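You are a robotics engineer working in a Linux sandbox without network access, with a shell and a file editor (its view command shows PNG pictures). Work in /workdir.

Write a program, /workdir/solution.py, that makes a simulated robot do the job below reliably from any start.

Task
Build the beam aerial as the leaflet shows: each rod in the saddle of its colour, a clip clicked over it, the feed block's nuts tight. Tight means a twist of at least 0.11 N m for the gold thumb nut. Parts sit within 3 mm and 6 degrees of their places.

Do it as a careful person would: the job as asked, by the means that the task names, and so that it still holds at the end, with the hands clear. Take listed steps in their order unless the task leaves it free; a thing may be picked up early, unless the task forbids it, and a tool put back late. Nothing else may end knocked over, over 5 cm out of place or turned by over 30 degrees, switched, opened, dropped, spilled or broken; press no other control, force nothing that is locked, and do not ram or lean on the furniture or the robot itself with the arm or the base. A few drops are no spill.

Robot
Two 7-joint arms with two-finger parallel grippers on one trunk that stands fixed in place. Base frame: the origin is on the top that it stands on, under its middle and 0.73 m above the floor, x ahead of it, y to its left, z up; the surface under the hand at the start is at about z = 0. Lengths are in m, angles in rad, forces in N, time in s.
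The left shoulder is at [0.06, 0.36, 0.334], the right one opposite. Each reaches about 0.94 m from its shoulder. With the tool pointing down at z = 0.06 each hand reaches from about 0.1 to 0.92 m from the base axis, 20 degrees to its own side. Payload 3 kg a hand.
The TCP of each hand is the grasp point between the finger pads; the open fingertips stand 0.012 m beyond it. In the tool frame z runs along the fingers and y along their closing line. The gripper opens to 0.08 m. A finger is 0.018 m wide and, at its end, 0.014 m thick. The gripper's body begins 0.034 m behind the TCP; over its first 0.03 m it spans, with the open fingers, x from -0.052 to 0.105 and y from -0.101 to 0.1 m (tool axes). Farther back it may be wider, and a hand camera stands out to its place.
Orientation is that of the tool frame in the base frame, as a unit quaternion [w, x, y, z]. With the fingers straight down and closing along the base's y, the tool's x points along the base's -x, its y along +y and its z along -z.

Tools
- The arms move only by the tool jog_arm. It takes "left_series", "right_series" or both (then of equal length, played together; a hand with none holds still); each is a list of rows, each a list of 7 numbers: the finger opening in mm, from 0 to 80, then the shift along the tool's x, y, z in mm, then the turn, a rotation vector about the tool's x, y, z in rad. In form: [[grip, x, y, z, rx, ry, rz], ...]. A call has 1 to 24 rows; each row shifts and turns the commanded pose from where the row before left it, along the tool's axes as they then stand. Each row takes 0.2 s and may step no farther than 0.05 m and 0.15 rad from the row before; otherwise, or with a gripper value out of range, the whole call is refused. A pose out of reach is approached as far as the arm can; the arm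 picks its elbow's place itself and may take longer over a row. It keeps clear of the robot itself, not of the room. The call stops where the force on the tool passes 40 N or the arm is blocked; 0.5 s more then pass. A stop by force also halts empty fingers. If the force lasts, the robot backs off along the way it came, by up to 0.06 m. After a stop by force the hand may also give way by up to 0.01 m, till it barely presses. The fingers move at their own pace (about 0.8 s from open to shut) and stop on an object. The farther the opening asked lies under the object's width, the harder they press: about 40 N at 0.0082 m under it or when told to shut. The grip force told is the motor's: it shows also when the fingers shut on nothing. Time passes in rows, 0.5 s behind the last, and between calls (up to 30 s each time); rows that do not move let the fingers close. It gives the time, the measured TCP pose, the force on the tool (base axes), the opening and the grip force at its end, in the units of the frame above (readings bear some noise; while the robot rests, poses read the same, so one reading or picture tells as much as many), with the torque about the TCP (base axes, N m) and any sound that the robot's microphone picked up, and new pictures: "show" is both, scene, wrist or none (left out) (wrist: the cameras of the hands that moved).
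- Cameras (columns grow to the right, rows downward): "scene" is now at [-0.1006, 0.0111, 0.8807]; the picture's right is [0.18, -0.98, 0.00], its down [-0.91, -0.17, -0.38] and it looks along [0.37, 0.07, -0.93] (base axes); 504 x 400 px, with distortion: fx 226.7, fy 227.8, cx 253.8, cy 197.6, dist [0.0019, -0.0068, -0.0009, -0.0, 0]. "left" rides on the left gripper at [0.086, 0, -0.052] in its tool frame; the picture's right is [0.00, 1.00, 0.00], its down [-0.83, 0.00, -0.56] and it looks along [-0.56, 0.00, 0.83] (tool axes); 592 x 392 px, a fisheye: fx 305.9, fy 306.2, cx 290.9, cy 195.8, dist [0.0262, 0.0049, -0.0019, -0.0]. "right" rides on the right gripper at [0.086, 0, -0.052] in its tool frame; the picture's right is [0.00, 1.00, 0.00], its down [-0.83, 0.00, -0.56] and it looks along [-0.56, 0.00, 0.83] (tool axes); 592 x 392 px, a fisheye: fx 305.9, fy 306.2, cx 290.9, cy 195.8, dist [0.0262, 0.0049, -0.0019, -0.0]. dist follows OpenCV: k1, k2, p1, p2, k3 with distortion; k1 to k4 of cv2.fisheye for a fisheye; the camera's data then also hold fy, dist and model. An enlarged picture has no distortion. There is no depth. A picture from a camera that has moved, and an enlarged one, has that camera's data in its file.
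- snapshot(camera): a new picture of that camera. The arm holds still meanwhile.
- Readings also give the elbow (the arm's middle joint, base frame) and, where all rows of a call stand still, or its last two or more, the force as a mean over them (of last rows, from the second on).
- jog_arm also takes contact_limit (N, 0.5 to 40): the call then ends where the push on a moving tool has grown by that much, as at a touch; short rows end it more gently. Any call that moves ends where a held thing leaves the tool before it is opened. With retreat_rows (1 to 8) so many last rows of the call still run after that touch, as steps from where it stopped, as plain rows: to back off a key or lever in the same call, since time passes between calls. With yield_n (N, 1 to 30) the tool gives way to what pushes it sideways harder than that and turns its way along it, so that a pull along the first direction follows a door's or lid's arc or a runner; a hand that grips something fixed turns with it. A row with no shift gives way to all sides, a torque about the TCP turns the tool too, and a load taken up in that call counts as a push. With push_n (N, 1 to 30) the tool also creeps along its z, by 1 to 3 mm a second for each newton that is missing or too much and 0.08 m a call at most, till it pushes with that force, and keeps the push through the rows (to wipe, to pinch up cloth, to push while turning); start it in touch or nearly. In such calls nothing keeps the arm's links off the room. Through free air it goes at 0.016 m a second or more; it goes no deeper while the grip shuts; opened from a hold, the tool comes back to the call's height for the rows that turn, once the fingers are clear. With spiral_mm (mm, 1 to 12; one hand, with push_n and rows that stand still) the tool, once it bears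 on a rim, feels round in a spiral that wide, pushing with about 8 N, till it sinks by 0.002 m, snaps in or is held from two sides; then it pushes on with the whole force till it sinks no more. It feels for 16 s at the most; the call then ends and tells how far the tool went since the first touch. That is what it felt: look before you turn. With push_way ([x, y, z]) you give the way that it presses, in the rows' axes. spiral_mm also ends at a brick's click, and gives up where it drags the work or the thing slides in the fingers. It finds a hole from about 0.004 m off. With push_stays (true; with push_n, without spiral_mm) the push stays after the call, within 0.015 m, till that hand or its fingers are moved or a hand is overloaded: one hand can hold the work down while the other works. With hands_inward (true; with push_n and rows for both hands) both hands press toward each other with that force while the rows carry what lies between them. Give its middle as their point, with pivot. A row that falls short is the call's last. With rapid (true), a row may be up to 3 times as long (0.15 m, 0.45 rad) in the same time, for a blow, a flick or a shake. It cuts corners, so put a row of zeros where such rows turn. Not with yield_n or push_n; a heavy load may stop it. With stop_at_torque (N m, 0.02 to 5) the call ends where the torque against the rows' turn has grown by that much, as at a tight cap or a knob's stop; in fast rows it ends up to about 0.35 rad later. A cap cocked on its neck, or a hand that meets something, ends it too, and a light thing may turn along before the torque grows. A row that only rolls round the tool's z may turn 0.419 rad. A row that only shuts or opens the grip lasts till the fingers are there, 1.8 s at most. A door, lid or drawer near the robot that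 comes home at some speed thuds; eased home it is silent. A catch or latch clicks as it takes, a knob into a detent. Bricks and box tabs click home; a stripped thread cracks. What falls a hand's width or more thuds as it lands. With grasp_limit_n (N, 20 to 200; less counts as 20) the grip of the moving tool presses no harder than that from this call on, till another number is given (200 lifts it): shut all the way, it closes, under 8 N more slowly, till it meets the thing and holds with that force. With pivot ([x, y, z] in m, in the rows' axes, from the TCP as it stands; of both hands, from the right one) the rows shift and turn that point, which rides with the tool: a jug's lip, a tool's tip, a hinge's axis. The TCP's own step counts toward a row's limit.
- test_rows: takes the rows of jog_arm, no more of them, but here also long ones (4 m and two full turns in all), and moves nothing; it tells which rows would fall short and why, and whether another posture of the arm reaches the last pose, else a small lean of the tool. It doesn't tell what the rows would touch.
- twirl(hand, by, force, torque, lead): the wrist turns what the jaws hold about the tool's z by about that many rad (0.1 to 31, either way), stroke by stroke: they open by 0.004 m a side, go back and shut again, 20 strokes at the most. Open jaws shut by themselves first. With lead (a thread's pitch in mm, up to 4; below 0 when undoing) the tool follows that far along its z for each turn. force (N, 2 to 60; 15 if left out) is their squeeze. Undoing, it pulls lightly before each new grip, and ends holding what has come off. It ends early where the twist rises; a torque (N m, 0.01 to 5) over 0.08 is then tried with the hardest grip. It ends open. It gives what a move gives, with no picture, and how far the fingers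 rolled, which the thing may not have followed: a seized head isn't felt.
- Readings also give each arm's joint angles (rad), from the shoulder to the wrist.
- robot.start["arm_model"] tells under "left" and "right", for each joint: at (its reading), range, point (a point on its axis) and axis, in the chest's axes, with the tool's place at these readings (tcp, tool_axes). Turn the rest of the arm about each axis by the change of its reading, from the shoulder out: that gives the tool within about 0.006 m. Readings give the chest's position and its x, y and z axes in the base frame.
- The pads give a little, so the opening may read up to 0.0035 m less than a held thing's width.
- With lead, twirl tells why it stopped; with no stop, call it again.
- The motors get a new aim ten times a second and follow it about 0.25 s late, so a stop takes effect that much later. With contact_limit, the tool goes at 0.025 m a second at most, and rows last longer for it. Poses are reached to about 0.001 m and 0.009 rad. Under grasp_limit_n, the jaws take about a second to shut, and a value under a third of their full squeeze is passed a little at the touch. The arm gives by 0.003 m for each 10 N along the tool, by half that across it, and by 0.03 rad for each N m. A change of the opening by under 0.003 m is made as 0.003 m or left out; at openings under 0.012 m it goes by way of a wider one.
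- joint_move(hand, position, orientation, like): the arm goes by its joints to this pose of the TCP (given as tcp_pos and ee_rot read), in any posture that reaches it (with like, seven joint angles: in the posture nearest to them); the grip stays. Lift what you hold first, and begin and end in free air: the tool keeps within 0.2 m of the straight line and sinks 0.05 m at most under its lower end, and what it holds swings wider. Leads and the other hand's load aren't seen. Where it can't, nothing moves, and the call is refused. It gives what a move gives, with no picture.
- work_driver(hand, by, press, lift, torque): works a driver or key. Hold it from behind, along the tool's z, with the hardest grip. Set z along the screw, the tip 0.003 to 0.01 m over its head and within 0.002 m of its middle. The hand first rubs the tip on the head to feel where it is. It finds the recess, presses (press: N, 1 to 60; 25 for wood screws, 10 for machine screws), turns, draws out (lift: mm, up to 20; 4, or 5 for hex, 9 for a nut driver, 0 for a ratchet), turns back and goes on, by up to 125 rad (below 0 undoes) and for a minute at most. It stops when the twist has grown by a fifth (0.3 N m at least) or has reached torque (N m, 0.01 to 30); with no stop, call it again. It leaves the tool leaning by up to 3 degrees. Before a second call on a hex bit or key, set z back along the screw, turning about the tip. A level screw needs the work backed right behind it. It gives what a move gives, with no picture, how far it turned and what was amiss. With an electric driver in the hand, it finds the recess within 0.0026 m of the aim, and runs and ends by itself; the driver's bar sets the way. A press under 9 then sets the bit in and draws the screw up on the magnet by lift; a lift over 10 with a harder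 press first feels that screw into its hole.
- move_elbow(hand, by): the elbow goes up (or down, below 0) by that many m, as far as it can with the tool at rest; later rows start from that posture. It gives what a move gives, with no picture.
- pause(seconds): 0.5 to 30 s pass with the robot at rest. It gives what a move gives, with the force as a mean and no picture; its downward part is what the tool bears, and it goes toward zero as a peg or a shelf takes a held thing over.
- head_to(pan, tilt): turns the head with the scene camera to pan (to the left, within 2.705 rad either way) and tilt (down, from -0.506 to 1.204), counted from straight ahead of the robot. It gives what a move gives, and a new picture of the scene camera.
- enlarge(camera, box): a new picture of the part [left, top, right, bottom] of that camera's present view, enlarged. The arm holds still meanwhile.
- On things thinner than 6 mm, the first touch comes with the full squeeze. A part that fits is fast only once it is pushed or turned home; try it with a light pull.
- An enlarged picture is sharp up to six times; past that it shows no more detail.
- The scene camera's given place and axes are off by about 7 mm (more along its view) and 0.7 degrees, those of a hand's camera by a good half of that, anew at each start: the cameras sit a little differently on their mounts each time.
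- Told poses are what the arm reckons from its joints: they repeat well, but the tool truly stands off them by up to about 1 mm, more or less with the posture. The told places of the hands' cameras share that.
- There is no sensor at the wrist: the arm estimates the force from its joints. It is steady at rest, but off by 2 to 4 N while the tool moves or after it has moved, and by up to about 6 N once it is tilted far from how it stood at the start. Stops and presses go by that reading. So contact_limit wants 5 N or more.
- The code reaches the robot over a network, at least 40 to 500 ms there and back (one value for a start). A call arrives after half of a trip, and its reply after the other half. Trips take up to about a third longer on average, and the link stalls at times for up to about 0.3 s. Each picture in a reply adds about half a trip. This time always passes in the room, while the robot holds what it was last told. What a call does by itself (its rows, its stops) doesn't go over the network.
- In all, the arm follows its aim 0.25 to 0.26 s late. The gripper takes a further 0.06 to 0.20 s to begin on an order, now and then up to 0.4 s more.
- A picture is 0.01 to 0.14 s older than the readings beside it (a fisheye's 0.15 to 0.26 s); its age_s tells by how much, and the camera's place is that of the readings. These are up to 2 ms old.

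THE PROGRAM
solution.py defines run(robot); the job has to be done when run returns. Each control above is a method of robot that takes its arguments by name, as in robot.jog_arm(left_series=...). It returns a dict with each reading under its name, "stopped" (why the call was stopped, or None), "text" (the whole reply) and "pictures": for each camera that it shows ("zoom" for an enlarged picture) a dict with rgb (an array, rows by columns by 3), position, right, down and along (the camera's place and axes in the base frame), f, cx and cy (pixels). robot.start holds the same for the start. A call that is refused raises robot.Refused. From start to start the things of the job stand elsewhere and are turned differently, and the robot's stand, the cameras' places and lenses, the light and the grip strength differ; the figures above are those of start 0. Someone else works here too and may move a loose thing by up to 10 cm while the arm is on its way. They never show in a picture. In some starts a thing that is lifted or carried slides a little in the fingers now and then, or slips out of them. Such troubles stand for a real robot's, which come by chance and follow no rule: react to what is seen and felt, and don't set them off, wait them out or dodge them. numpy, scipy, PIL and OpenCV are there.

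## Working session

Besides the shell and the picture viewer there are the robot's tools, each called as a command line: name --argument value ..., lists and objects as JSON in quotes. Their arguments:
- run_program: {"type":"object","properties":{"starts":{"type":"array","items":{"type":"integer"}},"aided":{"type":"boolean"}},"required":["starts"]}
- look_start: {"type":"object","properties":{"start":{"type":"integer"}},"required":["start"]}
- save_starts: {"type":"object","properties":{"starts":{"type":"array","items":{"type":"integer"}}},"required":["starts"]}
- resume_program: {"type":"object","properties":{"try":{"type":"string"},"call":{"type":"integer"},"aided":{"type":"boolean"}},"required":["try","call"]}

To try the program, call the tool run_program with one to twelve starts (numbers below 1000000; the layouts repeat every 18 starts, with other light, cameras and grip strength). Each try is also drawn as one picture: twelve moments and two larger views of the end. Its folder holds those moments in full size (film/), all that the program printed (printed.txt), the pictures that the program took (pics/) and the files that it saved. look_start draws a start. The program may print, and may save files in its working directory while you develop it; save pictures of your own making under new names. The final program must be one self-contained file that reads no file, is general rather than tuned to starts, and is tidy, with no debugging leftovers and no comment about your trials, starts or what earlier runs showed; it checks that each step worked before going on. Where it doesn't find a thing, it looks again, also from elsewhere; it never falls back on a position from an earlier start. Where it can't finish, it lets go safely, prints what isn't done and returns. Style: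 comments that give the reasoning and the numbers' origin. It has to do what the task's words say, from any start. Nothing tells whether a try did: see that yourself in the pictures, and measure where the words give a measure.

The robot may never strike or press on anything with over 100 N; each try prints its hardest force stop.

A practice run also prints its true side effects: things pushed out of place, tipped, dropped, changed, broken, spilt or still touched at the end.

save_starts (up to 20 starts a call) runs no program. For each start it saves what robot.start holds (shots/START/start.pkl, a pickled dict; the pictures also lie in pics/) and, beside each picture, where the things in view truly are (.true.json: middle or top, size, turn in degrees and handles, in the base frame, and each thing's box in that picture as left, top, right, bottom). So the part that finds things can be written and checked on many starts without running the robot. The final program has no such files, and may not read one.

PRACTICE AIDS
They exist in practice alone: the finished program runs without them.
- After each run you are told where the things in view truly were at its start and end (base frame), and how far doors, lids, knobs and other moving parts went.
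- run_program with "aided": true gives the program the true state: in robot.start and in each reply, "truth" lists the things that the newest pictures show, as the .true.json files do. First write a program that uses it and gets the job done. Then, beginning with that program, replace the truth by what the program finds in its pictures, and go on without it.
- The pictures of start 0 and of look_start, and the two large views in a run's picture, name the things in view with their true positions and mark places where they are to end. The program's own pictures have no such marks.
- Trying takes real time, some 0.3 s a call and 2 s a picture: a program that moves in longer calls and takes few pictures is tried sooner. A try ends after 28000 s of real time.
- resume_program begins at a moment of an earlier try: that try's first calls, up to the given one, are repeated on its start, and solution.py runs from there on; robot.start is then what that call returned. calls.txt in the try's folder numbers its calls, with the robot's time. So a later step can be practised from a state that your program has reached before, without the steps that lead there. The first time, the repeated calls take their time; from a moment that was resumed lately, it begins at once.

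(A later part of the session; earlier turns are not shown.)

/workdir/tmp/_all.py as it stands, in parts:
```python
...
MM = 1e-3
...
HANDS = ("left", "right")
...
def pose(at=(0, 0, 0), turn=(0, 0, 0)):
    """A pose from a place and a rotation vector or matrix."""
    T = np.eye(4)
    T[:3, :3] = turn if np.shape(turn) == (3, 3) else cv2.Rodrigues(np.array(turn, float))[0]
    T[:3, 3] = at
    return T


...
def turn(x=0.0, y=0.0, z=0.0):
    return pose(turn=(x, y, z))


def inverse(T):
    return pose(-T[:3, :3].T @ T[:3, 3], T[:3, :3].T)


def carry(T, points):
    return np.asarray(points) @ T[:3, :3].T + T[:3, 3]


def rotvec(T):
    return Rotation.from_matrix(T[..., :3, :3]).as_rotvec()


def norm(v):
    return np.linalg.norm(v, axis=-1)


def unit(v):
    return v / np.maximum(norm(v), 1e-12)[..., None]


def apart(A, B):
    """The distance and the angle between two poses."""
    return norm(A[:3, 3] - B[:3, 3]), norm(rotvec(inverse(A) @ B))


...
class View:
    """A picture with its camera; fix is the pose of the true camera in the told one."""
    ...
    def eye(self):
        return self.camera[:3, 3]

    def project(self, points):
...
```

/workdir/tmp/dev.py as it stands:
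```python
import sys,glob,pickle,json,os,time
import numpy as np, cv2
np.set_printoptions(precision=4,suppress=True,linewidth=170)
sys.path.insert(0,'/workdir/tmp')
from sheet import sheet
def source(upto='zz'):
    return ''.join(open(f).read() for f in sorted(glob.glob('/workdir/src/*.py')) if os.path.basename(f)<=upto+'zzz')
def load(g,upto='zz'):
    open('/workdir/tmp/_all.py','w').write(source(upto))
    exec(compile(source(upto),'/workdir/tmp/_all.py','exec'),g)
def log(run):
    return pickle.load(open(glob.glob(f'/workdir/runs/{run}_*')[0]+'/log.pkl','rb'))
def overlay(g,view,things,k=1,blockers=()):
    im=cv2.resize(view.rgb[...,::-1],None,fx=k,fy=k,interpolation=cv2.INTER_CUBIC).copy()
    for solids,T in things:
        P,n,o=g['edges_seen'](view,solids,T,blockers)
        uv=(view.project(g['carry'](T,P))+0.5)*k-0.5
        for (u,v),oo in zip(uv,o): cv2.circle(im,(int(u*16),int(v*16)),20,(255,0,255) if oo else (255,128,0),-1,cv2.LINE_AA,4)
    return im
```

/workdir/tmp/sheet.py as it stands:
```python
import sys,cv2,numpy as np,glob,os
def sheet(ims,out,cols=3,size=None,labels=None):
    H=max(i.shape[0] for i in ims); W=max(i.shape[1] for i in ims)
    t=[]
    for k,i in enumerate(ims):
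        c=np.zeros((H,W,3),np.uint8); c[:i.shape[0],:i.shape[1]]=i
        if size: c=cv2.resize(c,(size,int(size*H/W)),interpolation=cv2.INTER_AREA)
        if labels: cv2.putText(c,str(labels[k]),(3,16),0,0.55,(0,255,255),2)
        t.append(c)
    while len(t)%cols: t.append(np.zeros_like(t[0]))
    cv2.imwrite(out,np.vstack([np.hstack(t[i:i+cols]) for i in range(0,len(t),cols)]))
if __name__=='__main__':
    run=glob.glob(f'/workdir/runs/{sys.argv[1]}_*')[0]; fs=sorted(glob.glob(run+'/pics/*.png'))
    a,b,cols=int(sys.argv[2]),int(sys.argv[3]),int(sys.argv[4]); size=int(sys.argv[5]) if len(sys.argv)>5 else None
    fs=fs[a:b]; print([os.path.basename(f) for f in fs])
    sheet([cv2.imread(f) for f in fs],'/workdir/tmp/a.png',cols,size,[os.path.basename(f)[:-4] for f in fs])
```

run_program --starts '[0,18,36,54]'

```text
start 0: the program ran to its end; ended at 24 s after 14 calls; force stops 0; side effects: none; picture: runs/012_start0/film.png
truly, at the start (base frame, m): red aerial rod middle [0.312, 0.351, 0.007], turned 81.0 degrees; orange aerial rod middle [0.364, -0.305, 0.007], turned -81.0 degrees; yellow aerial rod middle [0.112, -0.225, 0.007], turned 120.0 degrees; green aerial rod middle [0.412, 0.516, 0.007], turned -46.0 degrees; blue aerial rod middle [0.201, -0.074, 0.007], turned 104.0 degrees; purple aerial rod middle [0.336, 0.187, 0.007], turned -174.0 degrees; black feed block middle [0.436, 0.117, 0.007], turned -23.0 degrees; white saddle clip middle [0.452, 0.314, 0.008], turned -174.0 degrees; white saddle clip middle [0.355, -0.019, 0.008], turned -165.0 degrees; white saddle clip middle [0.227, 0.127, 0.008], turned -116.0 degrees; white saddle clip middle [0.504, -0.056, 0.008], turned -102.0 degrees; white saddle clip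 middle [0.267, -0.224, 0.008], turned -121.0 degrees; white saddle clip middle [0.266, -0.014, 0.008], turned -164.0 degrees; gold thumb nut middle [0.347, -0.065, 0.007], turned 148.0 degrees; gold thumb nut middle [0.246, 0.064, 0.007], turned 4.0 degrees; aerial leaflet middle [0.648, 0.03, 0.133], turned -92.0 degrees
truly, at the end (base frame, m): red aerial rod middle [0.312, 0.351, 0.007], turned 81.0 degrees; orange aerial rod middle [0.364, -0.305, 0.007], turned -81.0 degrees; yellow aerial rod middle [0.112, -0.225, 0.007], turned 120.0 degrees; green aerial rod middle [0.412, 0.516, 0.007], turned -46.0 degrees; blue aerial rod middle [0.201, -0.074, 0.007], turned 104.0 degrees; purple aerial rod middle [0.336, 0.187, 0.007], turned -174.0 degrees; black feed block middle [0.436, 0.117, 0.007], turned -23.0 degrees; white saddle clip middle [0.452, 0.314, 0.008], turned -174.0 degrees; white saddle clip middle [0.355, -0.019, 0.008], turned -165.0 degrees; white saddle clip middle [0.227, 0.127, 0.008], turned -116.0 degrees; white saddle clip middle [0.504, -0.056, 0.008], turned -102.0 degrees; white saddle clip middle [0.267, -0.224, 0.008], turned -121.0 degrees; white saddle clip middle [0.266, -0.014, 0.008], turned -164.0 degrees; gold thumb nut middle [0.347, -0.065, 0.007], turned 148.0 degrees; gold thumb nut middle [0.246, 0.064, 0.007], turned 4.0 degrees; aerial leaflet middle [0.648, 0.03, 0.133], turned -92.0 degrees
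free left t 1.3 [400.1 419.9 419.7] err [ 0.1 -0.1 -0.3] [ 0.2 -0.2  0.1] F [-0.4, 0.0, -1.7] M [0.11, 0.06, -0.28] w 0.0801 0.1 []
free right t 3.6 [360.4 -20.3 299.7] err [ 0.4 -0.3 -0.3] [ 0.1 -0.1 -0. ] F [0.7, 1.9, 0.3] M [-0.21, 0.21, 0.08] w 0.0304 0.0 []
free left t 6.9 [359.4 299.6 330.9] err [-0.6 -0.4  0.9] [ 0.2  0.1 -0.2] F [0.5, -0.3, 1.2] M [0.19, 0.19, -0.08] w 0.0801 0.1 []
free left t 8.7 [360.3 299.8 249.3] err [ 0.3 -0.2 -0.7] [-0.2  0.1  0.3] F [-0.6, -0.4, 0.8] M [0.29, -0.02, 0.18] w 0.0801 0.0 []
free right t 10.2 [360.4 -20.1 170.3] err [ 0.4 -0.1  0.3] [-0.   0.1  0. ] F [0.7, -1.5, 3.4] M [0.12, 0.19, 0.02] w 0.0304 0.0 []
free right t 14.2 [359.6 -19.7 169.7] err [-0.4  0.3 -0.3] [-0.2  0.2  0.3] F [1.0, -0.8, 0.4] M [-0.09, 0.05, 0.11] w 0.0304 0.0 []
free right t 23.4 [360.2 -20.4 169.9] err [ 0.2 -0.4 -0.1] [-0.1 -0.2 -0.4] F [0.9, 1.6, 0.1] M [-0.27, 0.22, 0.02] w 0.0304 0.0 []

start 18: the program ran to its end; ended at 24 s after 14 calls; force stops 0; side effects: none; picture: runs/012_start18/film.png
truly, at the start (base frame, m): red aerial rod middle [0.312, 0.351, 0.007], turned 81.0 degrees; orange aerial rod middle [0.364, -0.305, 0.007], turned -81.0 degrees; yellow aerial rod middle [0.112, -0.225, 0.007], turned 120.0 degrees; green aerial rod middle [0.412, 0.516, 0.007], turned -46.0 degrees; blue aerial rod middle [0.201, -0.074, 0.007], turned 104.0 degrees; purple aerial rod middle [0.336, 0.187, 0.007], turned -174.0 degrees; black feed block middle [0.436, 0.117, 0.007], turned -23.0 degrees; white saddle clip middle [0.452, 0.314, 0.008], turned -174.0 degrees; white saddle clip middle [0.355, -0.019, 0.008], turned -165.0 degrees; white saddle clip middle [0.227, 0.127, 0.008], turned -116.0 degrees; white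 saddle clip middle [0.504, -0.056, 0.008], turned -102.0 degrees; white saddle clip middle [0.267, -0.224, 0.008], turned -121.0 degrees; white saddle clip middle [0.266, -0.014, 0.008], turned -164.0 degrees; gold thumb nut middle [0.347, -0.065, 0.007], turned 148.0 degrees; gold thumb nut middle [0.246, 0.064, 0.007], turned 4.0 degrees; aerial leaflet middle [0.648, 0.03, 0.133], turned -92.0 degrees
truly, at the end (base frame, m): red aerial rod middle [0.312, 0.351, 0.007], turned 81.0 degrees; orange aerial rod middle [0.364, -0.305, 0.007], turned -81.0 degrees; yellow aerial rod middle [0.112, -0.225, 0.007], turned 120.0 degrees; green aerial rod middle [0.412, 0.516, 0.007], turned -46.0 degrees; blue aerial rod middle [0.201, -0.074, 0.007], turned 104.0 degrees; purple aerial rod middle [0.336, 0.187, 0.007], turned -174.0 degrees; black feed block middle [0.436, 0.117, 0.007], turned -23.0 degrees; white saddle clip middle [0.452, 0.314, 0.008], turned -174.0 degrees; white saddle clip middle [0.355, -0.019, 0.008], turned -165.0 degrees; white saddle clip middle [0.227, 0.127, 0.008], turned -116.0 degrees; white saddle clip middle [0.504, -0.056, 0.008], turned -102.0 degrees; white saddle clip middle [0.267, -0.224, 0.008], turned -121.0 degrees; white saddle clip middle [0.266, -0.014, 0.008], turned -164.0 degrees; gold thumb nut middle [0.347, -0.065, 0.007], turned 148.0 degrees; gold thumb nut middle [0.246, 0.064, 0.007], turned 4.0 degrees; aerial leaflet middle [0.648, 0.03, 0.133], turned -92.0 degrees
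free left t 1.8 [400.  419.4 420.1] err [-0.  -0.6  0.1] [0.2 0.  0.1] F [-0.3, 1.5, -1.3] M [-0.1, -0.07, 0.2] w 0.08 0.0 []
free right t 4.3 [360.2 -20.5 299.8] err [ 0.2 -0.5 -0.2] [0. 0. 0.] F [-0.1, 1.0, 2.2] M [-0.02, 0.01, 0.11] w 0.0304 0.0 []
free left t 7.5 [359.7 300.  330.4] err [-0.3 -0.   0.4] [-0.2  0.1 -0.2] F [-1.0, -0.5, 0.5] M [0.26, 0.06, 0.18] w 0.08 0.2 []
free left t 9.2 [359.8 299.7 250.5] err [-0.2 -0.3  0.5] [-0.  -0.1  0.3] F [0.5, 0.9, -1.0] M [0.11, -0.18, 0.13] w 0.08 0.0 []
free right t 10.6 [360.5 -20.  170.6] err [ 0.5 -0.   0.6] [-0.1  0.1  0. ] F [-0.2, -0.1, 0.8] M [0.06, -0.07, 0.18] w 0.0304 0.0 []
free right t 14.4 [360.2 -19.9 169.7] err [ 0.2  0.1 -0.3] [ 0.  -0.2  0.2] F [0.5, -0.1, 1.3] M [0.1, -0.06, 0.07] w 0.0304 0.1 []
free right t 23.1 [360.  -19.9 169.7] err [-0.   0.1 -0.3] [ 0.3 -0.2  0. ] F [-1.1, 0.1, 1.2] M [0.09, -0.14, 0.13] w 0.0304 0.0 []

start 36: the program ran to its end; ended at 22 s after 14 calls; force stops 0; side effects: none; picture: runs/012_start36/film.png
truly, at the start (base frame, m): red aerial rod middle [0.312, 0.351, 0.007], turned 81.0 degrees; orange aerial rod middle [0.364, -0.305, 0.007], turned -81.0 degrees; yellow aerial rod middle [0.112, -0.225, 0.007], turned 120.0 degrees; green aerial rod middle [0.412, 0.516, 0.007], turned -46.0 degrees; blue aerial rod middle [0.201, -0.074, 0.007], turned 104.0 degrees; purple aerial rod middle [0.336, 0.187, 0.007], turned -174.0 degrees; black feed block middle [0.436, 0.117, 0.007], turned -23.0 degrees; white saddle clip middle [0.452, 0.314, 0.008], turned -174.0 degrees; white saddle clip middle [0.355, -0.019, 0.008], turned -165.0 degrees; white saddle clip middle [0.227, 0.127, 0.008], turned -116.0 degrees; white saddle clip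 middle [0.504, -0.056, 0.008], turned -102.0 degrees; white saddle clip middle [0.267, -0.224, 0.008], turned -121.0 degrees; white saddle clip middle [0.266, -0.014, 0.008], turned -164.0 degrees; gold thumb nut middle [0.347, -0.065, 0.007], turned 148.0 degrees; gold thumb nut middle [0.246, 0.064, 0.007], turned 4.0 degrees; aerial leaflet middle [0.648, 0.03, 0.133], turned -92.0 degrees
truly, at the end (base frame, m): red aerial rod middle [0.312, 0.351, 0.007], turned 81.0 degrees; orange aerial rod middle [0.364, -0.305, 0.007], turned -81.0 degrees; yellow aerial rod middle [0.112, -0.225, 0.007], turned 120.0 degrees; green aerial rod middle [0.412, 0.516, 0.007], turned -46.0 degrees; blue aerial rod middle [0.201, -0.074, 0.007], turned 104.0 degrees; purple aerial rod middle [0.336, 0.187, 0.007], turned -174.0 degrees; black feed block middle [0.436, 0.117, 0.007], turned -23.0 degrees; white saddle clip middle [0.452, 0.314, 0.008], turned -174.0 degrees; white saddle clip middle [0.355, -0.019, 0.008], turned -165.0 degrees; white saddle clip middle [0.227, 0.127, 0.008], turned -116.0 degrees; white saddle clip middle [0.504, -0.056, 0.008], turned -102.0 degrees; white saddle clip middle [0.267, -0.224, 0.008], turned -121.0 degrees; white saddle clip middle [0.266, -0.014, 0.008], turned -164.0 degrees; gold thumb nut middle [0.347, -0.065, 0.007], turned 148.0 degrees; gold thumb nut middle [0.246, 0.064, 0.007], turned 4.0 degrees; aerial leaflet middle [0.648, 0.03, 0.133], turned -92.0 degrees
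free left t 1.4 [399.4 420.1 419.7] err [-0.6  0.1 -0.3] [ 0.2 -0.1 -0. ] F [-1.4, -0.3, -2.0] M [-0.01, -0.12, -0.11] w 0.08 0.0 []
free right t 3.6 [360.  -20.5 299.7] err [-0.  -0.5 -0.3] [0.1 0.  0.1] F [0.7, 0.4, -0.3] M [0.05, 0.16, -0.1] w 0.0304 0.1 []
free left t 6.9 [360.2 300.1 331.1] err [0.2 0.1 1.1] [-0.2  0.1 -0.2] F [-0.4, -0.9, -1.6] M [-0.02, -0.01, -0.04] w 0.08 0.0 []
free left t 8.4 [360.  300.3 249.8] err [-0.   0.3 -0.2] [0.1 0.1 0.2] F [-2.7, -0.9, -3.1] M [-0.22, -0.03, 0.27] w 0.08 0.0 []
free right t 9.8 [359.9 -19.7 169.7] err [-0.1  0.3 -0.3] [0.  0.2 0.2] F [-0.6, 1.2, -0.9] M [-0.18, 0.01, -0.18] w 0.0304 0.0 []
free right t 13.3 [360.8 -20.  169.9] err [ 0.8 -0.  -0.1] [ 0.1  0.1 -0. ] F [-0.6, -0.1, -1.3] M [0.03, -0.05, -0.05] w 0.0304 0.0 []
free right t 21.8 [360.7 -20.1 170.3] err [ 0.7 -0.1  0.3] [ 0.  -0.2 -0. ] F [-1.4, -0.2, -1.0] M [0.03, 0.0, -0.15] w 0.0304 0.0 []

start 54: the program ran to its end; ended at 22 s after 14 calls; force stops 0; side effects: none; picture: runs/012_start54/film.png
truly, at the start (base frame, m): red aerial rod middle [0.312, 0.351, 0.007], turned 81.0 degrees; orange aerial rod middle [0.364, -0.305, 0.007], turned -81.0 degrees; yellow aerial rod middle [0.112, -0.225, 0.007], turned 120.0 degrees; green aerial rod middle [0.412, 0.516, 0.007], turned -46.0 degrees; blue aerial rod middle [0.201, -0.074, 0.007], turned 104.0 degrees; purple aerial rod middle [0.336, 0.187, 0.007], turned -174.0 degrees; black feed block middle [0.436, 0.117, 0.007], turned -23.0 degrees; white saddle clip middle [0.452, 0.314, 0.008], turned -174.0 degrees; white saddle clip middle [0.355, -0.019, 0.008], turned -165.0 degrees; white saddle clip middle [0.227, 0.127, 0.008], turned -116.0 degrees; white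 saddle clip middle [0.504, -0.056, 0.008], turned -102.0 degrees; white saddle clip middle [0.267, -0.224, 0.008], turned -121.0 degrees; white saddle clip middle [0.266, -0.014, 0.008], turned -164.0 degrees; gold thumb nut middle [0.347, -0.065, 0.007], turned 148.0 degrees; gold thumb nut middle [0.246, 0.064, 0.007], turned 4.0 degrees; aerial leaflet middle [0.648, 0.03, 0.133], turned -92.0 degrees
truly, at the end (base frame, m): red aerial rod middle [0.312, 0.351, 0.007], turned 81.0 degrees; orange aerial rod middle [0.364, -0.305, 0.007], turned -81.0 degrees; yellow aerial rod middle [0.112, -0.225, 0.007], turned 120.0 degrees; green aerial rod middle [0.412, 0.516, 0.007], turned -46.0 degrees; blue aerial rod middle [0.201, -0.074, 0.007], turned 104.0 degrees; purple aerial rod middle [0.336, 0.187, 0.007], turned -174.0 degrees; black feed block middle [0.436, 0.117, 0.007], turned -23.0 degrees; white saddle clip middle [0.452, 0.314, 0.008], turned -174.0 degrees; white saddle clip middle [0.355, -0.019, 0.008], turned -165.0 degrees; white saddle clip middle [0.227, 0.127, 0.008], turned -116.0 degrees; white saddle clip middle [0.504, -0.056, 0.008], turned -102.0 degrees; white saddle clip middle [0.267, -0.224, 0.008], turned -121.0 degrees; white saddle clip middle [0.266, -0.014, 0.008], turned -164.0 degrees; gold thumb nut middle [0.347, -0.065, 0.007], turned 148.0 degrees; gold thumb nut middle [0.246, 0.064, 0.007], turned 4.0 degrees; aerial leaflet middle [0.648, 0.03, 0.133], turned -92.0 degrees
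free left t 1.1 [399.7 419.5 419.6] err [-0.3 -0.5 -0.4] [ 0.2 -0.1  0.1] F [0.7, 1.3, 0.6] M [-0.1, 0.4, -0.16] w 0.08 0.1 []
free right t 3.5 [359.5 -20.  300.2] err [-0.5 -0.   0.2] [ 0.  -0.2  0.1] F [2.1, -0.5, 0.7] M [0.17, 0.32, -0.12] w 0.0298 0.1 []
free left t 6.7 [359.9 299.8 330.1] err [-0.1 -0.2  0.1] [ 0.1 -0.1 -0. ] F [-0.5, 1.9, 3.2] M [-0.15, 0.18, 0.01] w 0.08 0.1 []
free left t 8.2 [359.7 300.3 249.9] err [-0.3  0.3 -0.1] [-0.   0.3 -0.2] F [-1.3, -0.4, -0.3] M [0.38, 0.03, -0.05] w 0.08 0.0 []
free right t 9.6 [360.  -19.3 170.2] err [-0.   0.7  0.2] [ 0.  -0.   0.2] F [0.4, -0.4, 1.2] M [0.03, 0.07, -0.08] w 0.0298 0.0 []
free right t 12.9 [360.3 -19.8 170. ] err [0.3 0.2 0. ] [0.  0.2 0. ] F [0.8, 0.8, 0.6] M [0.14, 0.06, 0.01] w 0.0298 0.1 []
free right t 21.3 [359.9 -19.1 169.9] err [-0.1  0.9 -0.1] [ 0.1 -0.1 -0.3] F [0.6, -0.3, 0.4] M [0.09, 0.22, -0.03] w 0.0298 0.0 []
```

```bash
cd /workdir; ls -la --time-style=full-iso runs/01[1-4]*/printed.txt; python3 tmp/sheet.py 011 3 30 3 592
```

```text
-rw-r--r-- 1 agent agent 923 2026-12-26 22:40:27.880051247 +0000 runs/012_start0/printed.txt
-rw-r--r-- 1 agent agent 909 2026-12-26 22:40:26.136051174 +0000 runs/012_start18/printed.txt
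-rw-r--r-- 1 agent agent 921 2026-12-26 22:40:26.672051196 +0000 runs/012_start36/printed.txt
-rw-r--r-- 1 agent agent 909 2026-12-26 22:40:26.993540337 +0000 runs/012_start54/printed.txtTraceback (most recent call last):
  File "/workdir/tmp/sheet.py", line 13, in <module>
    run=glob.glob(f'/workdir/runs/{sys.argv[1]}_*')[0]; fs=sorted(glob.glob(run+'/pics/*.png'))
        ~~~~~~~~~~~~~~~~~~~~~~~~~~~~~~~~~~~~~~~~~~~^^^
IndexError: list index out of range
```

View /workdir/tmp/a.png

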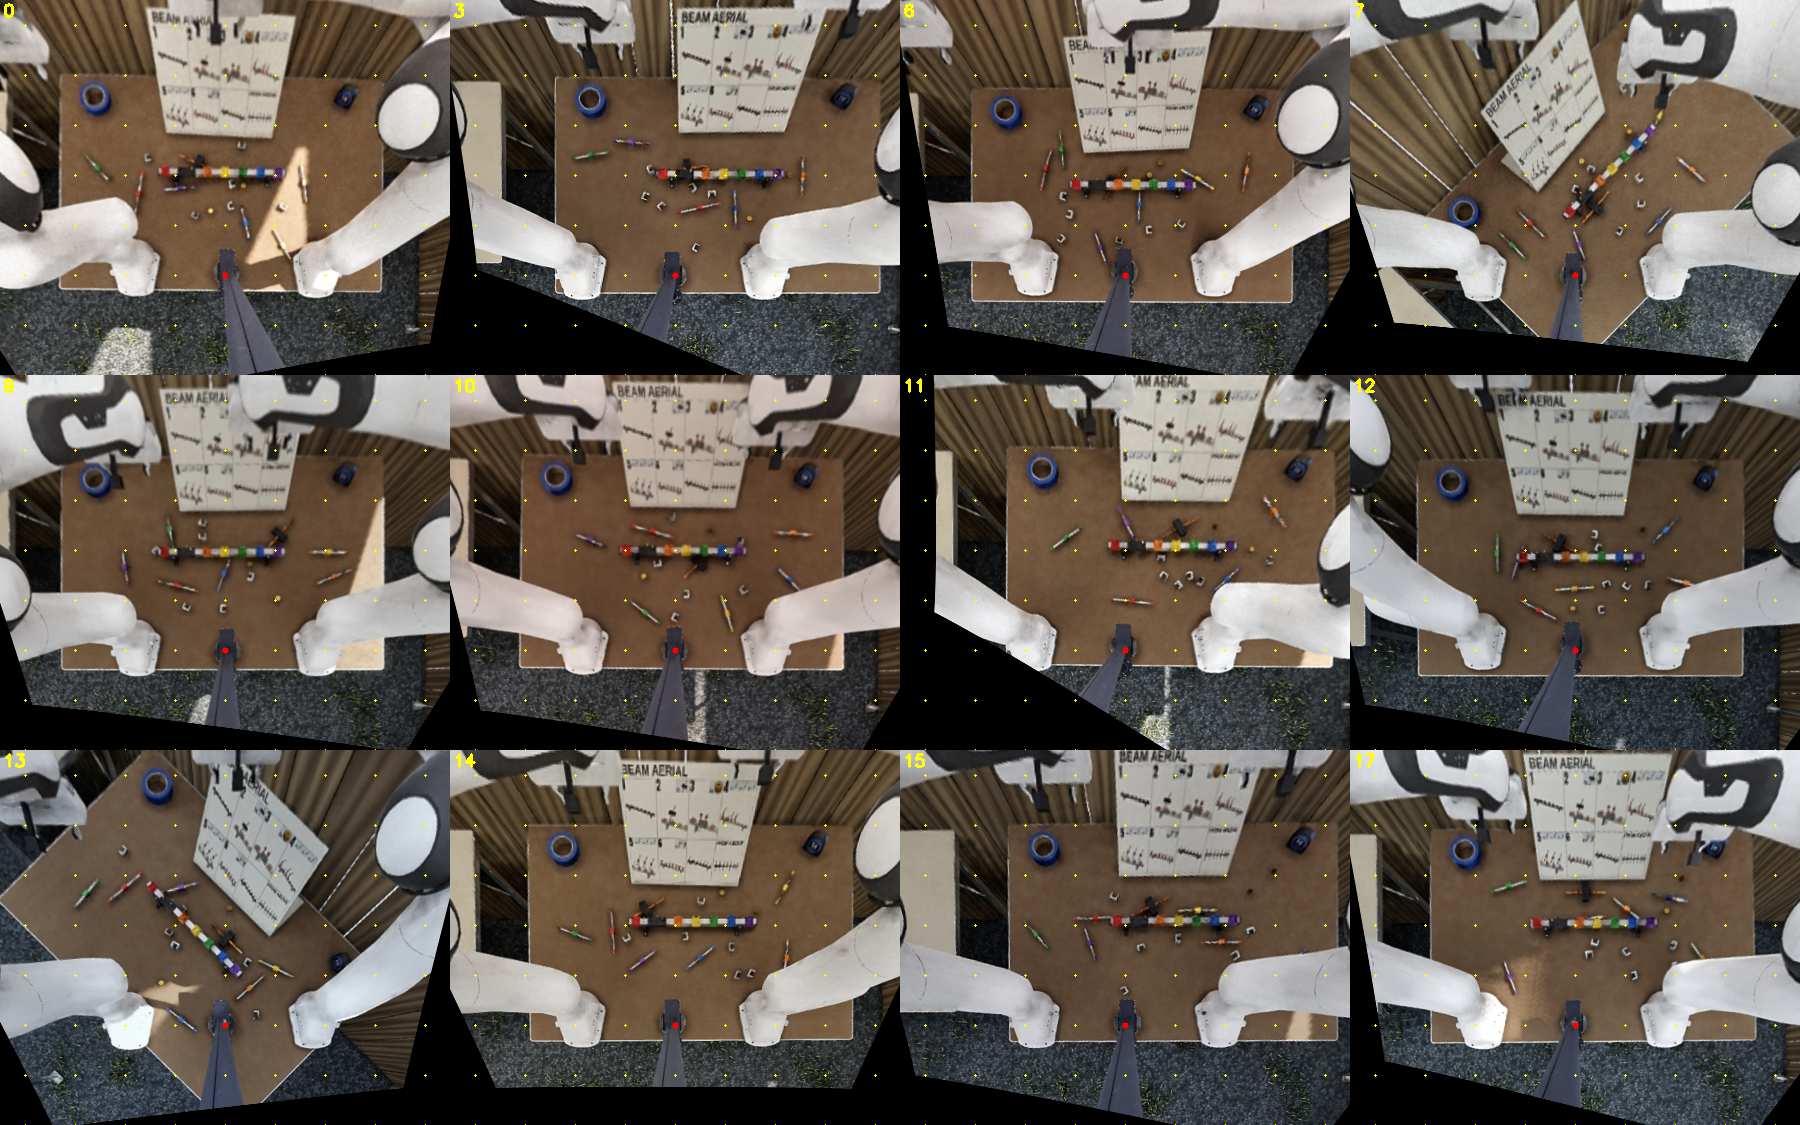

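```bash
cd /workdir; sed -i "s|glob.glob(f'/workdir/runs/{run}_\*')\[0\]|sorted(glob.glob(f'/workdir/runs/{run}_*' if '_' not in run else f'/workdir/runs/{run}'))[0]|" tmp/dev.py; cat > tmp/t5.py <<'E'
from dev import *; load(globals())
fix=pickle.load(open('tmp/cal1.pkl','rb'))['left'][0]
ims=[]
for n,r in log('012_start0'):
    if n!='side': continue
    v=View(r['pictures']['zoom'],fix); T=r['other']; k=1.1
    im=cv2.resize(v.rgb[...,::-1],None,fx=k,fy=k,interpolation=cv2.INTER_CUBIC).copy()
    side=abs(T[:3,0]@v.camera[:3,2])<0.6
    for a in range(-120,121,10):
        for z in range(-200,21,10):
            p=(a,0,z) if side else (0,a,z)
            u=(v.project(carry(T,np.array(p)*MM))+.5)*k-.5
            big=a%50==0 and z%50==0
            cv2.circle(im,(int(u[0]*16),int(u[1]*16)),40 if big else 14,(0,0,255) if big else (255,0,255),-1,cv2.LINE_AA,4)
    ims.append(im)
sheet(ims,'tmp/a.png',3)
E
python3 tmp/t5.py
```

```text
(no output)
```

View /workdir/tmp/a.png

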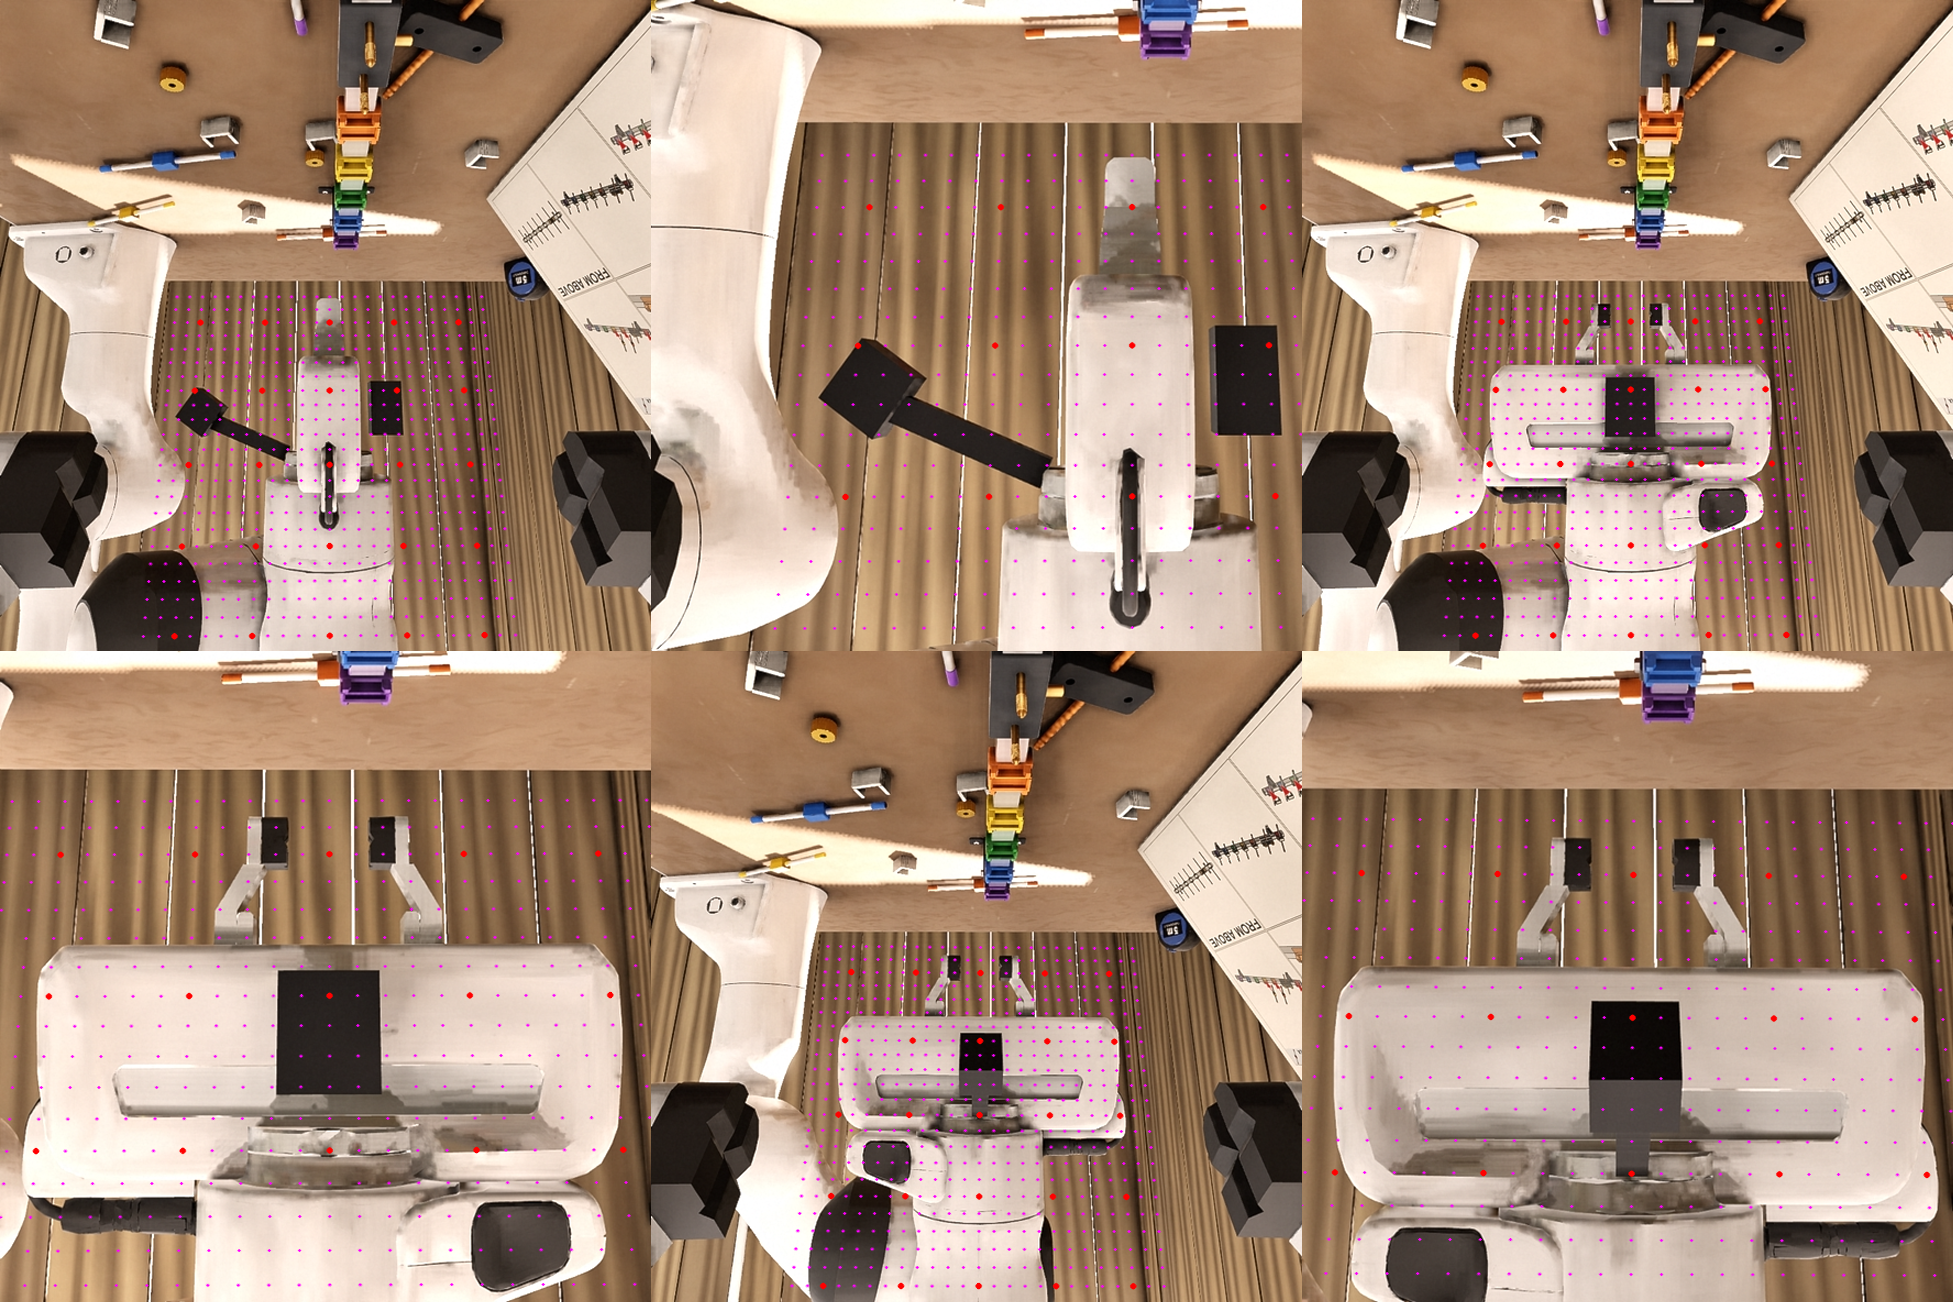

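```bash
cd /workdir; cat > src/e_chain.py <<'E'

# ----------------------------------------------------------------------------------------
# The arm's joints, to foresee where a move leaves the elbow and how near its stops.
# ----------------------------------------------------------------------------------------

def between(A, B, step, turn_step):
    """Evenly spaced poses on the straight way from A (left out) to B."""
    distance, angle = apart(A, B)
    count = max(1, int(np.ceil(max(distance / step, angle / turn_step))))
    spin = rotvec(inverse(A) @ B)
    return [pose(A[:3, 3] + t * (B - A)[:3, 3], (A @ turn(*(t * spin)))[:3, :3])
            for t in np.arange(1, count + 1) / count]


class Chain:
    def __init__(self, model, chest):
        self.at = np.array(model["at"])
        self.low, self.high = np.array(model["range"]).T
        self.points = carry(chest, model["point"])
        self.axes = unit(np.array(model["axis"])) @ chest[:3, :3].T
        axes = Rotation.from_matrix(np.array(model["tool_axes"]).T).as_matrix()
        self.tool = chest @ pose(model["tcp"], axes)
        self.shoulder = self.points[0]

    def forward(self, joints):
        """The tool's pose, and a point on each joint's axis with the axis."""
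        R, p = np.eye(3), np.zeros(3)
        points, axes = np.empty((7, 3)), np.empty((7, 3))
        for k, angle in enumerate(joints - self.at):
            points[k], axes[k] = R @ self.points[k] + p, R @ self.axes[k]
            R = R @ cv2.Rodrigues(self.axes[k] * angle)[0]
            p = points[k] - R @ self.points[k]
        return pose(p, R) @ self.tool, points, axes

    def follow(self, joints, T, rounds=6):
        """The joints that reach T with the least motion, as the robot picks them, or None."""
        for _ in range(rounds):
            tool, points, axes = self.forward(joints)
            error = np.r_[(T - tool)[:3, 3], cv2.Rodrigues(T[:3, :3] @ tool[:3, :3].T)[0][:, 0]]
            if norm(error) < 1e-3:
                return joints
            J = np.vstack([np.cross(axes, tool[:3, 3] - points).T, axes.T])
            step = J.T @ np.linalg.solve(J @ J.T + 1e-5 * np.eye(6), error)
            joints = joints + step * min(1, 0.5 / np.abs(step).max())
        return None

    def spare(self, joints):
        """The angle left to the nearest stop."""
        return np.minimum(joints - self.low, self.high - joints).min()
E
cat > tmp/t6.py <<'E'
from dev import *; load(globals())
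st=pickle.load(open('shots/0/start.pkl','rb'))
chest=pose(st['chest position'],Rotation.from_matrix(np.array(st['chest axes']).T).as_matrix())
C={h:Chain(st['arm_model'][h],chest) for h in HANDS}
def tcp(r,h):
    w,x,y,z=r[h+'_ee_rot']; return pose(r[h+'_tcp_pos'],Rotation.from_quat([x,y,z,w]).as_matrix())
for run in ('008','010','012_start0'):
    prev=None if run=='010' else st
    for n,r in log(run):
        if n not in('go','twirl'): continue
        if prev is not None and n=='go':
            h=r['hand']; q=np.array(prev[h+'_joint angles']); q1=np.array(r[h+'_joint angles'])
            if np.abs(q-q1).max()>0.25 or 'out of' in r['text']:
                for T in between(C[h].forward(q)[0],C[h].forward(q1)[0],0.04,0.15):
                    if q is not None: q=C[h].follow(q,T)
                print(run,h,q1.round(2),None if q is None else (q-q1).round(2),(np.array(apart(C[h].forward(q1)[0],tcp(r,h)))*1000).round(1),'OUT' if 'out of' in r['text'] else '')
        prev=r
E
python3 tmp/t6.py
```

```text
008 right [ 0.25 -0.91 -0.33  2.75 -0.26  1.28  0.12] [-0.01  0.    0.01  0.    0.01 -0.   -0.01] [0.5 1.6] 
008 left [ 0.05  0.24  0.48  2.5  -0.26  0.45  0.35] [-0.02  0.    0.02 -0.   -0.01  0.    0.01] [1.2 4.4] 
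008 left [ 0.18  0.49  0.3   2.43 -0.52  0.28  0.55] [ 0.01 -0.   -0.01  0.    0.01 -0.   -0.01] [1.  2.6] 
008 left [ 0.01  0.23  0.52  2.5  -0.26  0.45  0.35] [-0.02  0.    0.02 -0.   -0.01  0.    0.01] [0.3 1.4] 
008 left [ 0.16 -0.01  0.36  2.82  0.02  0.34  2.07] [-0.02 -0.    0.02  0.    0.   -0.   -0.  ] [0.6 1.2] 
008 left [ 0.65  0.13 -0.12  2.81  0.08  0.21  2.03] [-0.49  0.01  0.42 -0.   -0.27  0.    0.19] [0.6 1.6] 
008 left [ 0.36 -0.13  0.16  2.82  0.05  0.45  2.05] [ 0.32 -0.   -0.34  0.   -0.1  -0.    0.07] [1.  2.6] 
008 left [ 0.74 -0.09  0.29  2.88  0.06  0.34  0.97] [ 0.02 -0.   -0.02  0.   -0.   -0.    0.  ] [0.8 1.4] 
008 left [ 0.93  0.33 -0.    2.8  -0.35  0.    1.28] [-0.04  0.    0.01 -0.01 -0.12  0.01  0.09] [0.4 1.9] 
008 left [ 0.46  0.05  0.16  2.75 -0.03  0.34  0.64] [-0.18  0.    0.17 -0.   -0.03  0.    0.02] [0.5 1.1] 
008 left [-0.3  -0.19  0.98  2.74  0.35  0.52 -2.86] [-0.16 -0.06  0.18 -0.01  0.12  0.03 -0.09] [0.2 2.4] 
010 left [-0.69 -0.94  0.53  2.85  0.46  1.19 -0.53] [ 0. -0. -0.  0. -0.  0.  0.] [0.4 1.5] 
010 right [ 0.8  -0.15  0.37  2.98  0.16  0.31  0.77] [ 0.08  0.   -0.09  0.   -0.05 -0.    0.03] [0.7 1.6] 
010 right [ 0.93  0.2   0.07  2.92 -0.43  0.03  1.18] [-0.08  0.01  0.04 -0.01 -0.13  0.01  0.09] [0.4 2. ] 
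010 right [ 0.35  0.09  0.27  2.74 -0.07  0.32  0.68] [-0.09  0.    0.09 -0.   -0.03  0.    0.02] [0.2 0.6] 
010 right [ 0.55  0.06  0.47  2.72 -0.08  0.37 -0.75] [ 0.01 -0.   -0.01  0.    0.   -0.   -0.  ] [0.5 2.1] 
010 right [ 0.68  0.31  0.26  2.66 -0.45  0.19 -0.48] [-0.02  0.    0.02 -0.   -0.02  0.    0.02] [0.8 2. ] 
010 right [ 0.54  0.12  0.22  3.01 -0.7   0.03 -0.82] [ 0. -0. -0.  0.  0. -0. -0.] [0.1 0.8] 
010 right [ 1.    0.3  -0.29  2.92 -1.04 -0.1  -0.51] [-0.04  0.    0.02 -0.02 -0.1   0.01  0.08] [0.5 1.3] 
010 right [ 0.45  0.07  0.35  3.04 -0.54  0.04 -0.93] [ 0.05 -0.   -0.03  0.    0.04 -0.   -0.03] [0.5 1.5] OUT
010 right [ 0.94  0.28  0.37  2.68 -0.92  1.08 -0.12] [ 0.21 -0.02 -0.2   0.01  0.05 -0.04 -0.03] [0.8 3.2] 
010 right [ 1.09  0.1  -0.23  2.9   1.5   0.53 -2.87] [-1.89  0.55  1.16  0.07 -2.52 -0.42  1.73] [0.4 2.2] 
010 right [-0.27 -0.37  1.58  2.98  1.18  0.4  -2.1 ] [ 1.22  0.29 -1.57  0.1  -1.16 -0.26  0.78] [0.2 1.5] 
010 right [-0.68 -0.49  2.05  2.88  1.54  0.43 -2.37] [-0.25  0.15  0.2   0.01 -0.09 -0.17  0.03] [0.3 2.4] 
010 right [-0.93 -0.8   1.76  2.62  1.25  0.84 -0.22] [-0.    0.02  0.    0.   -0.01 -0.01  0.01] [0.6 0.5] 
012_start0 right [ 0.67 -0.25  0.17  2.43  0.05  0.96  0.81] [ 0.02  0.   -0.02  0.   -0.01 -0.    0.  ] [0.7 1.1] 
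012_start0 left [ 0.21 -0.79 -0.01  2.77 -0.01  1.16 -1.37] [-0. -0.  0.  0.  0.  0. -0.] [0.6 0.7] 
012_start0 left [ 0.38 -0.7  -0.52  2.95  0.39  0.88 -1.85] [-0.  0.  0. -0.  0.  0. -0.] [0.8 0.8] 
012_start0 right [0.65 0.   0.2  2.55 0.   0.59 0.84] [ 0.01 -0.   -0.01  0.    0.   -0.   -0.  ] [0.4 0.2] 
012_start0 right [ 0.63  0.    0.22  2.55  0.    0.6  -0.73] [ 0.02  0.   -0.02 -0.    0.    0.   -0.  ] [0.4 1.2] 
012_start0 right [-0.74  0.79  1.56  2.47 -1.03  0.99 -3.14] [ 1.36 -0.79 -1.34  0.08  1.02 -0.4  -0.71] [0.4 1.2] 
```

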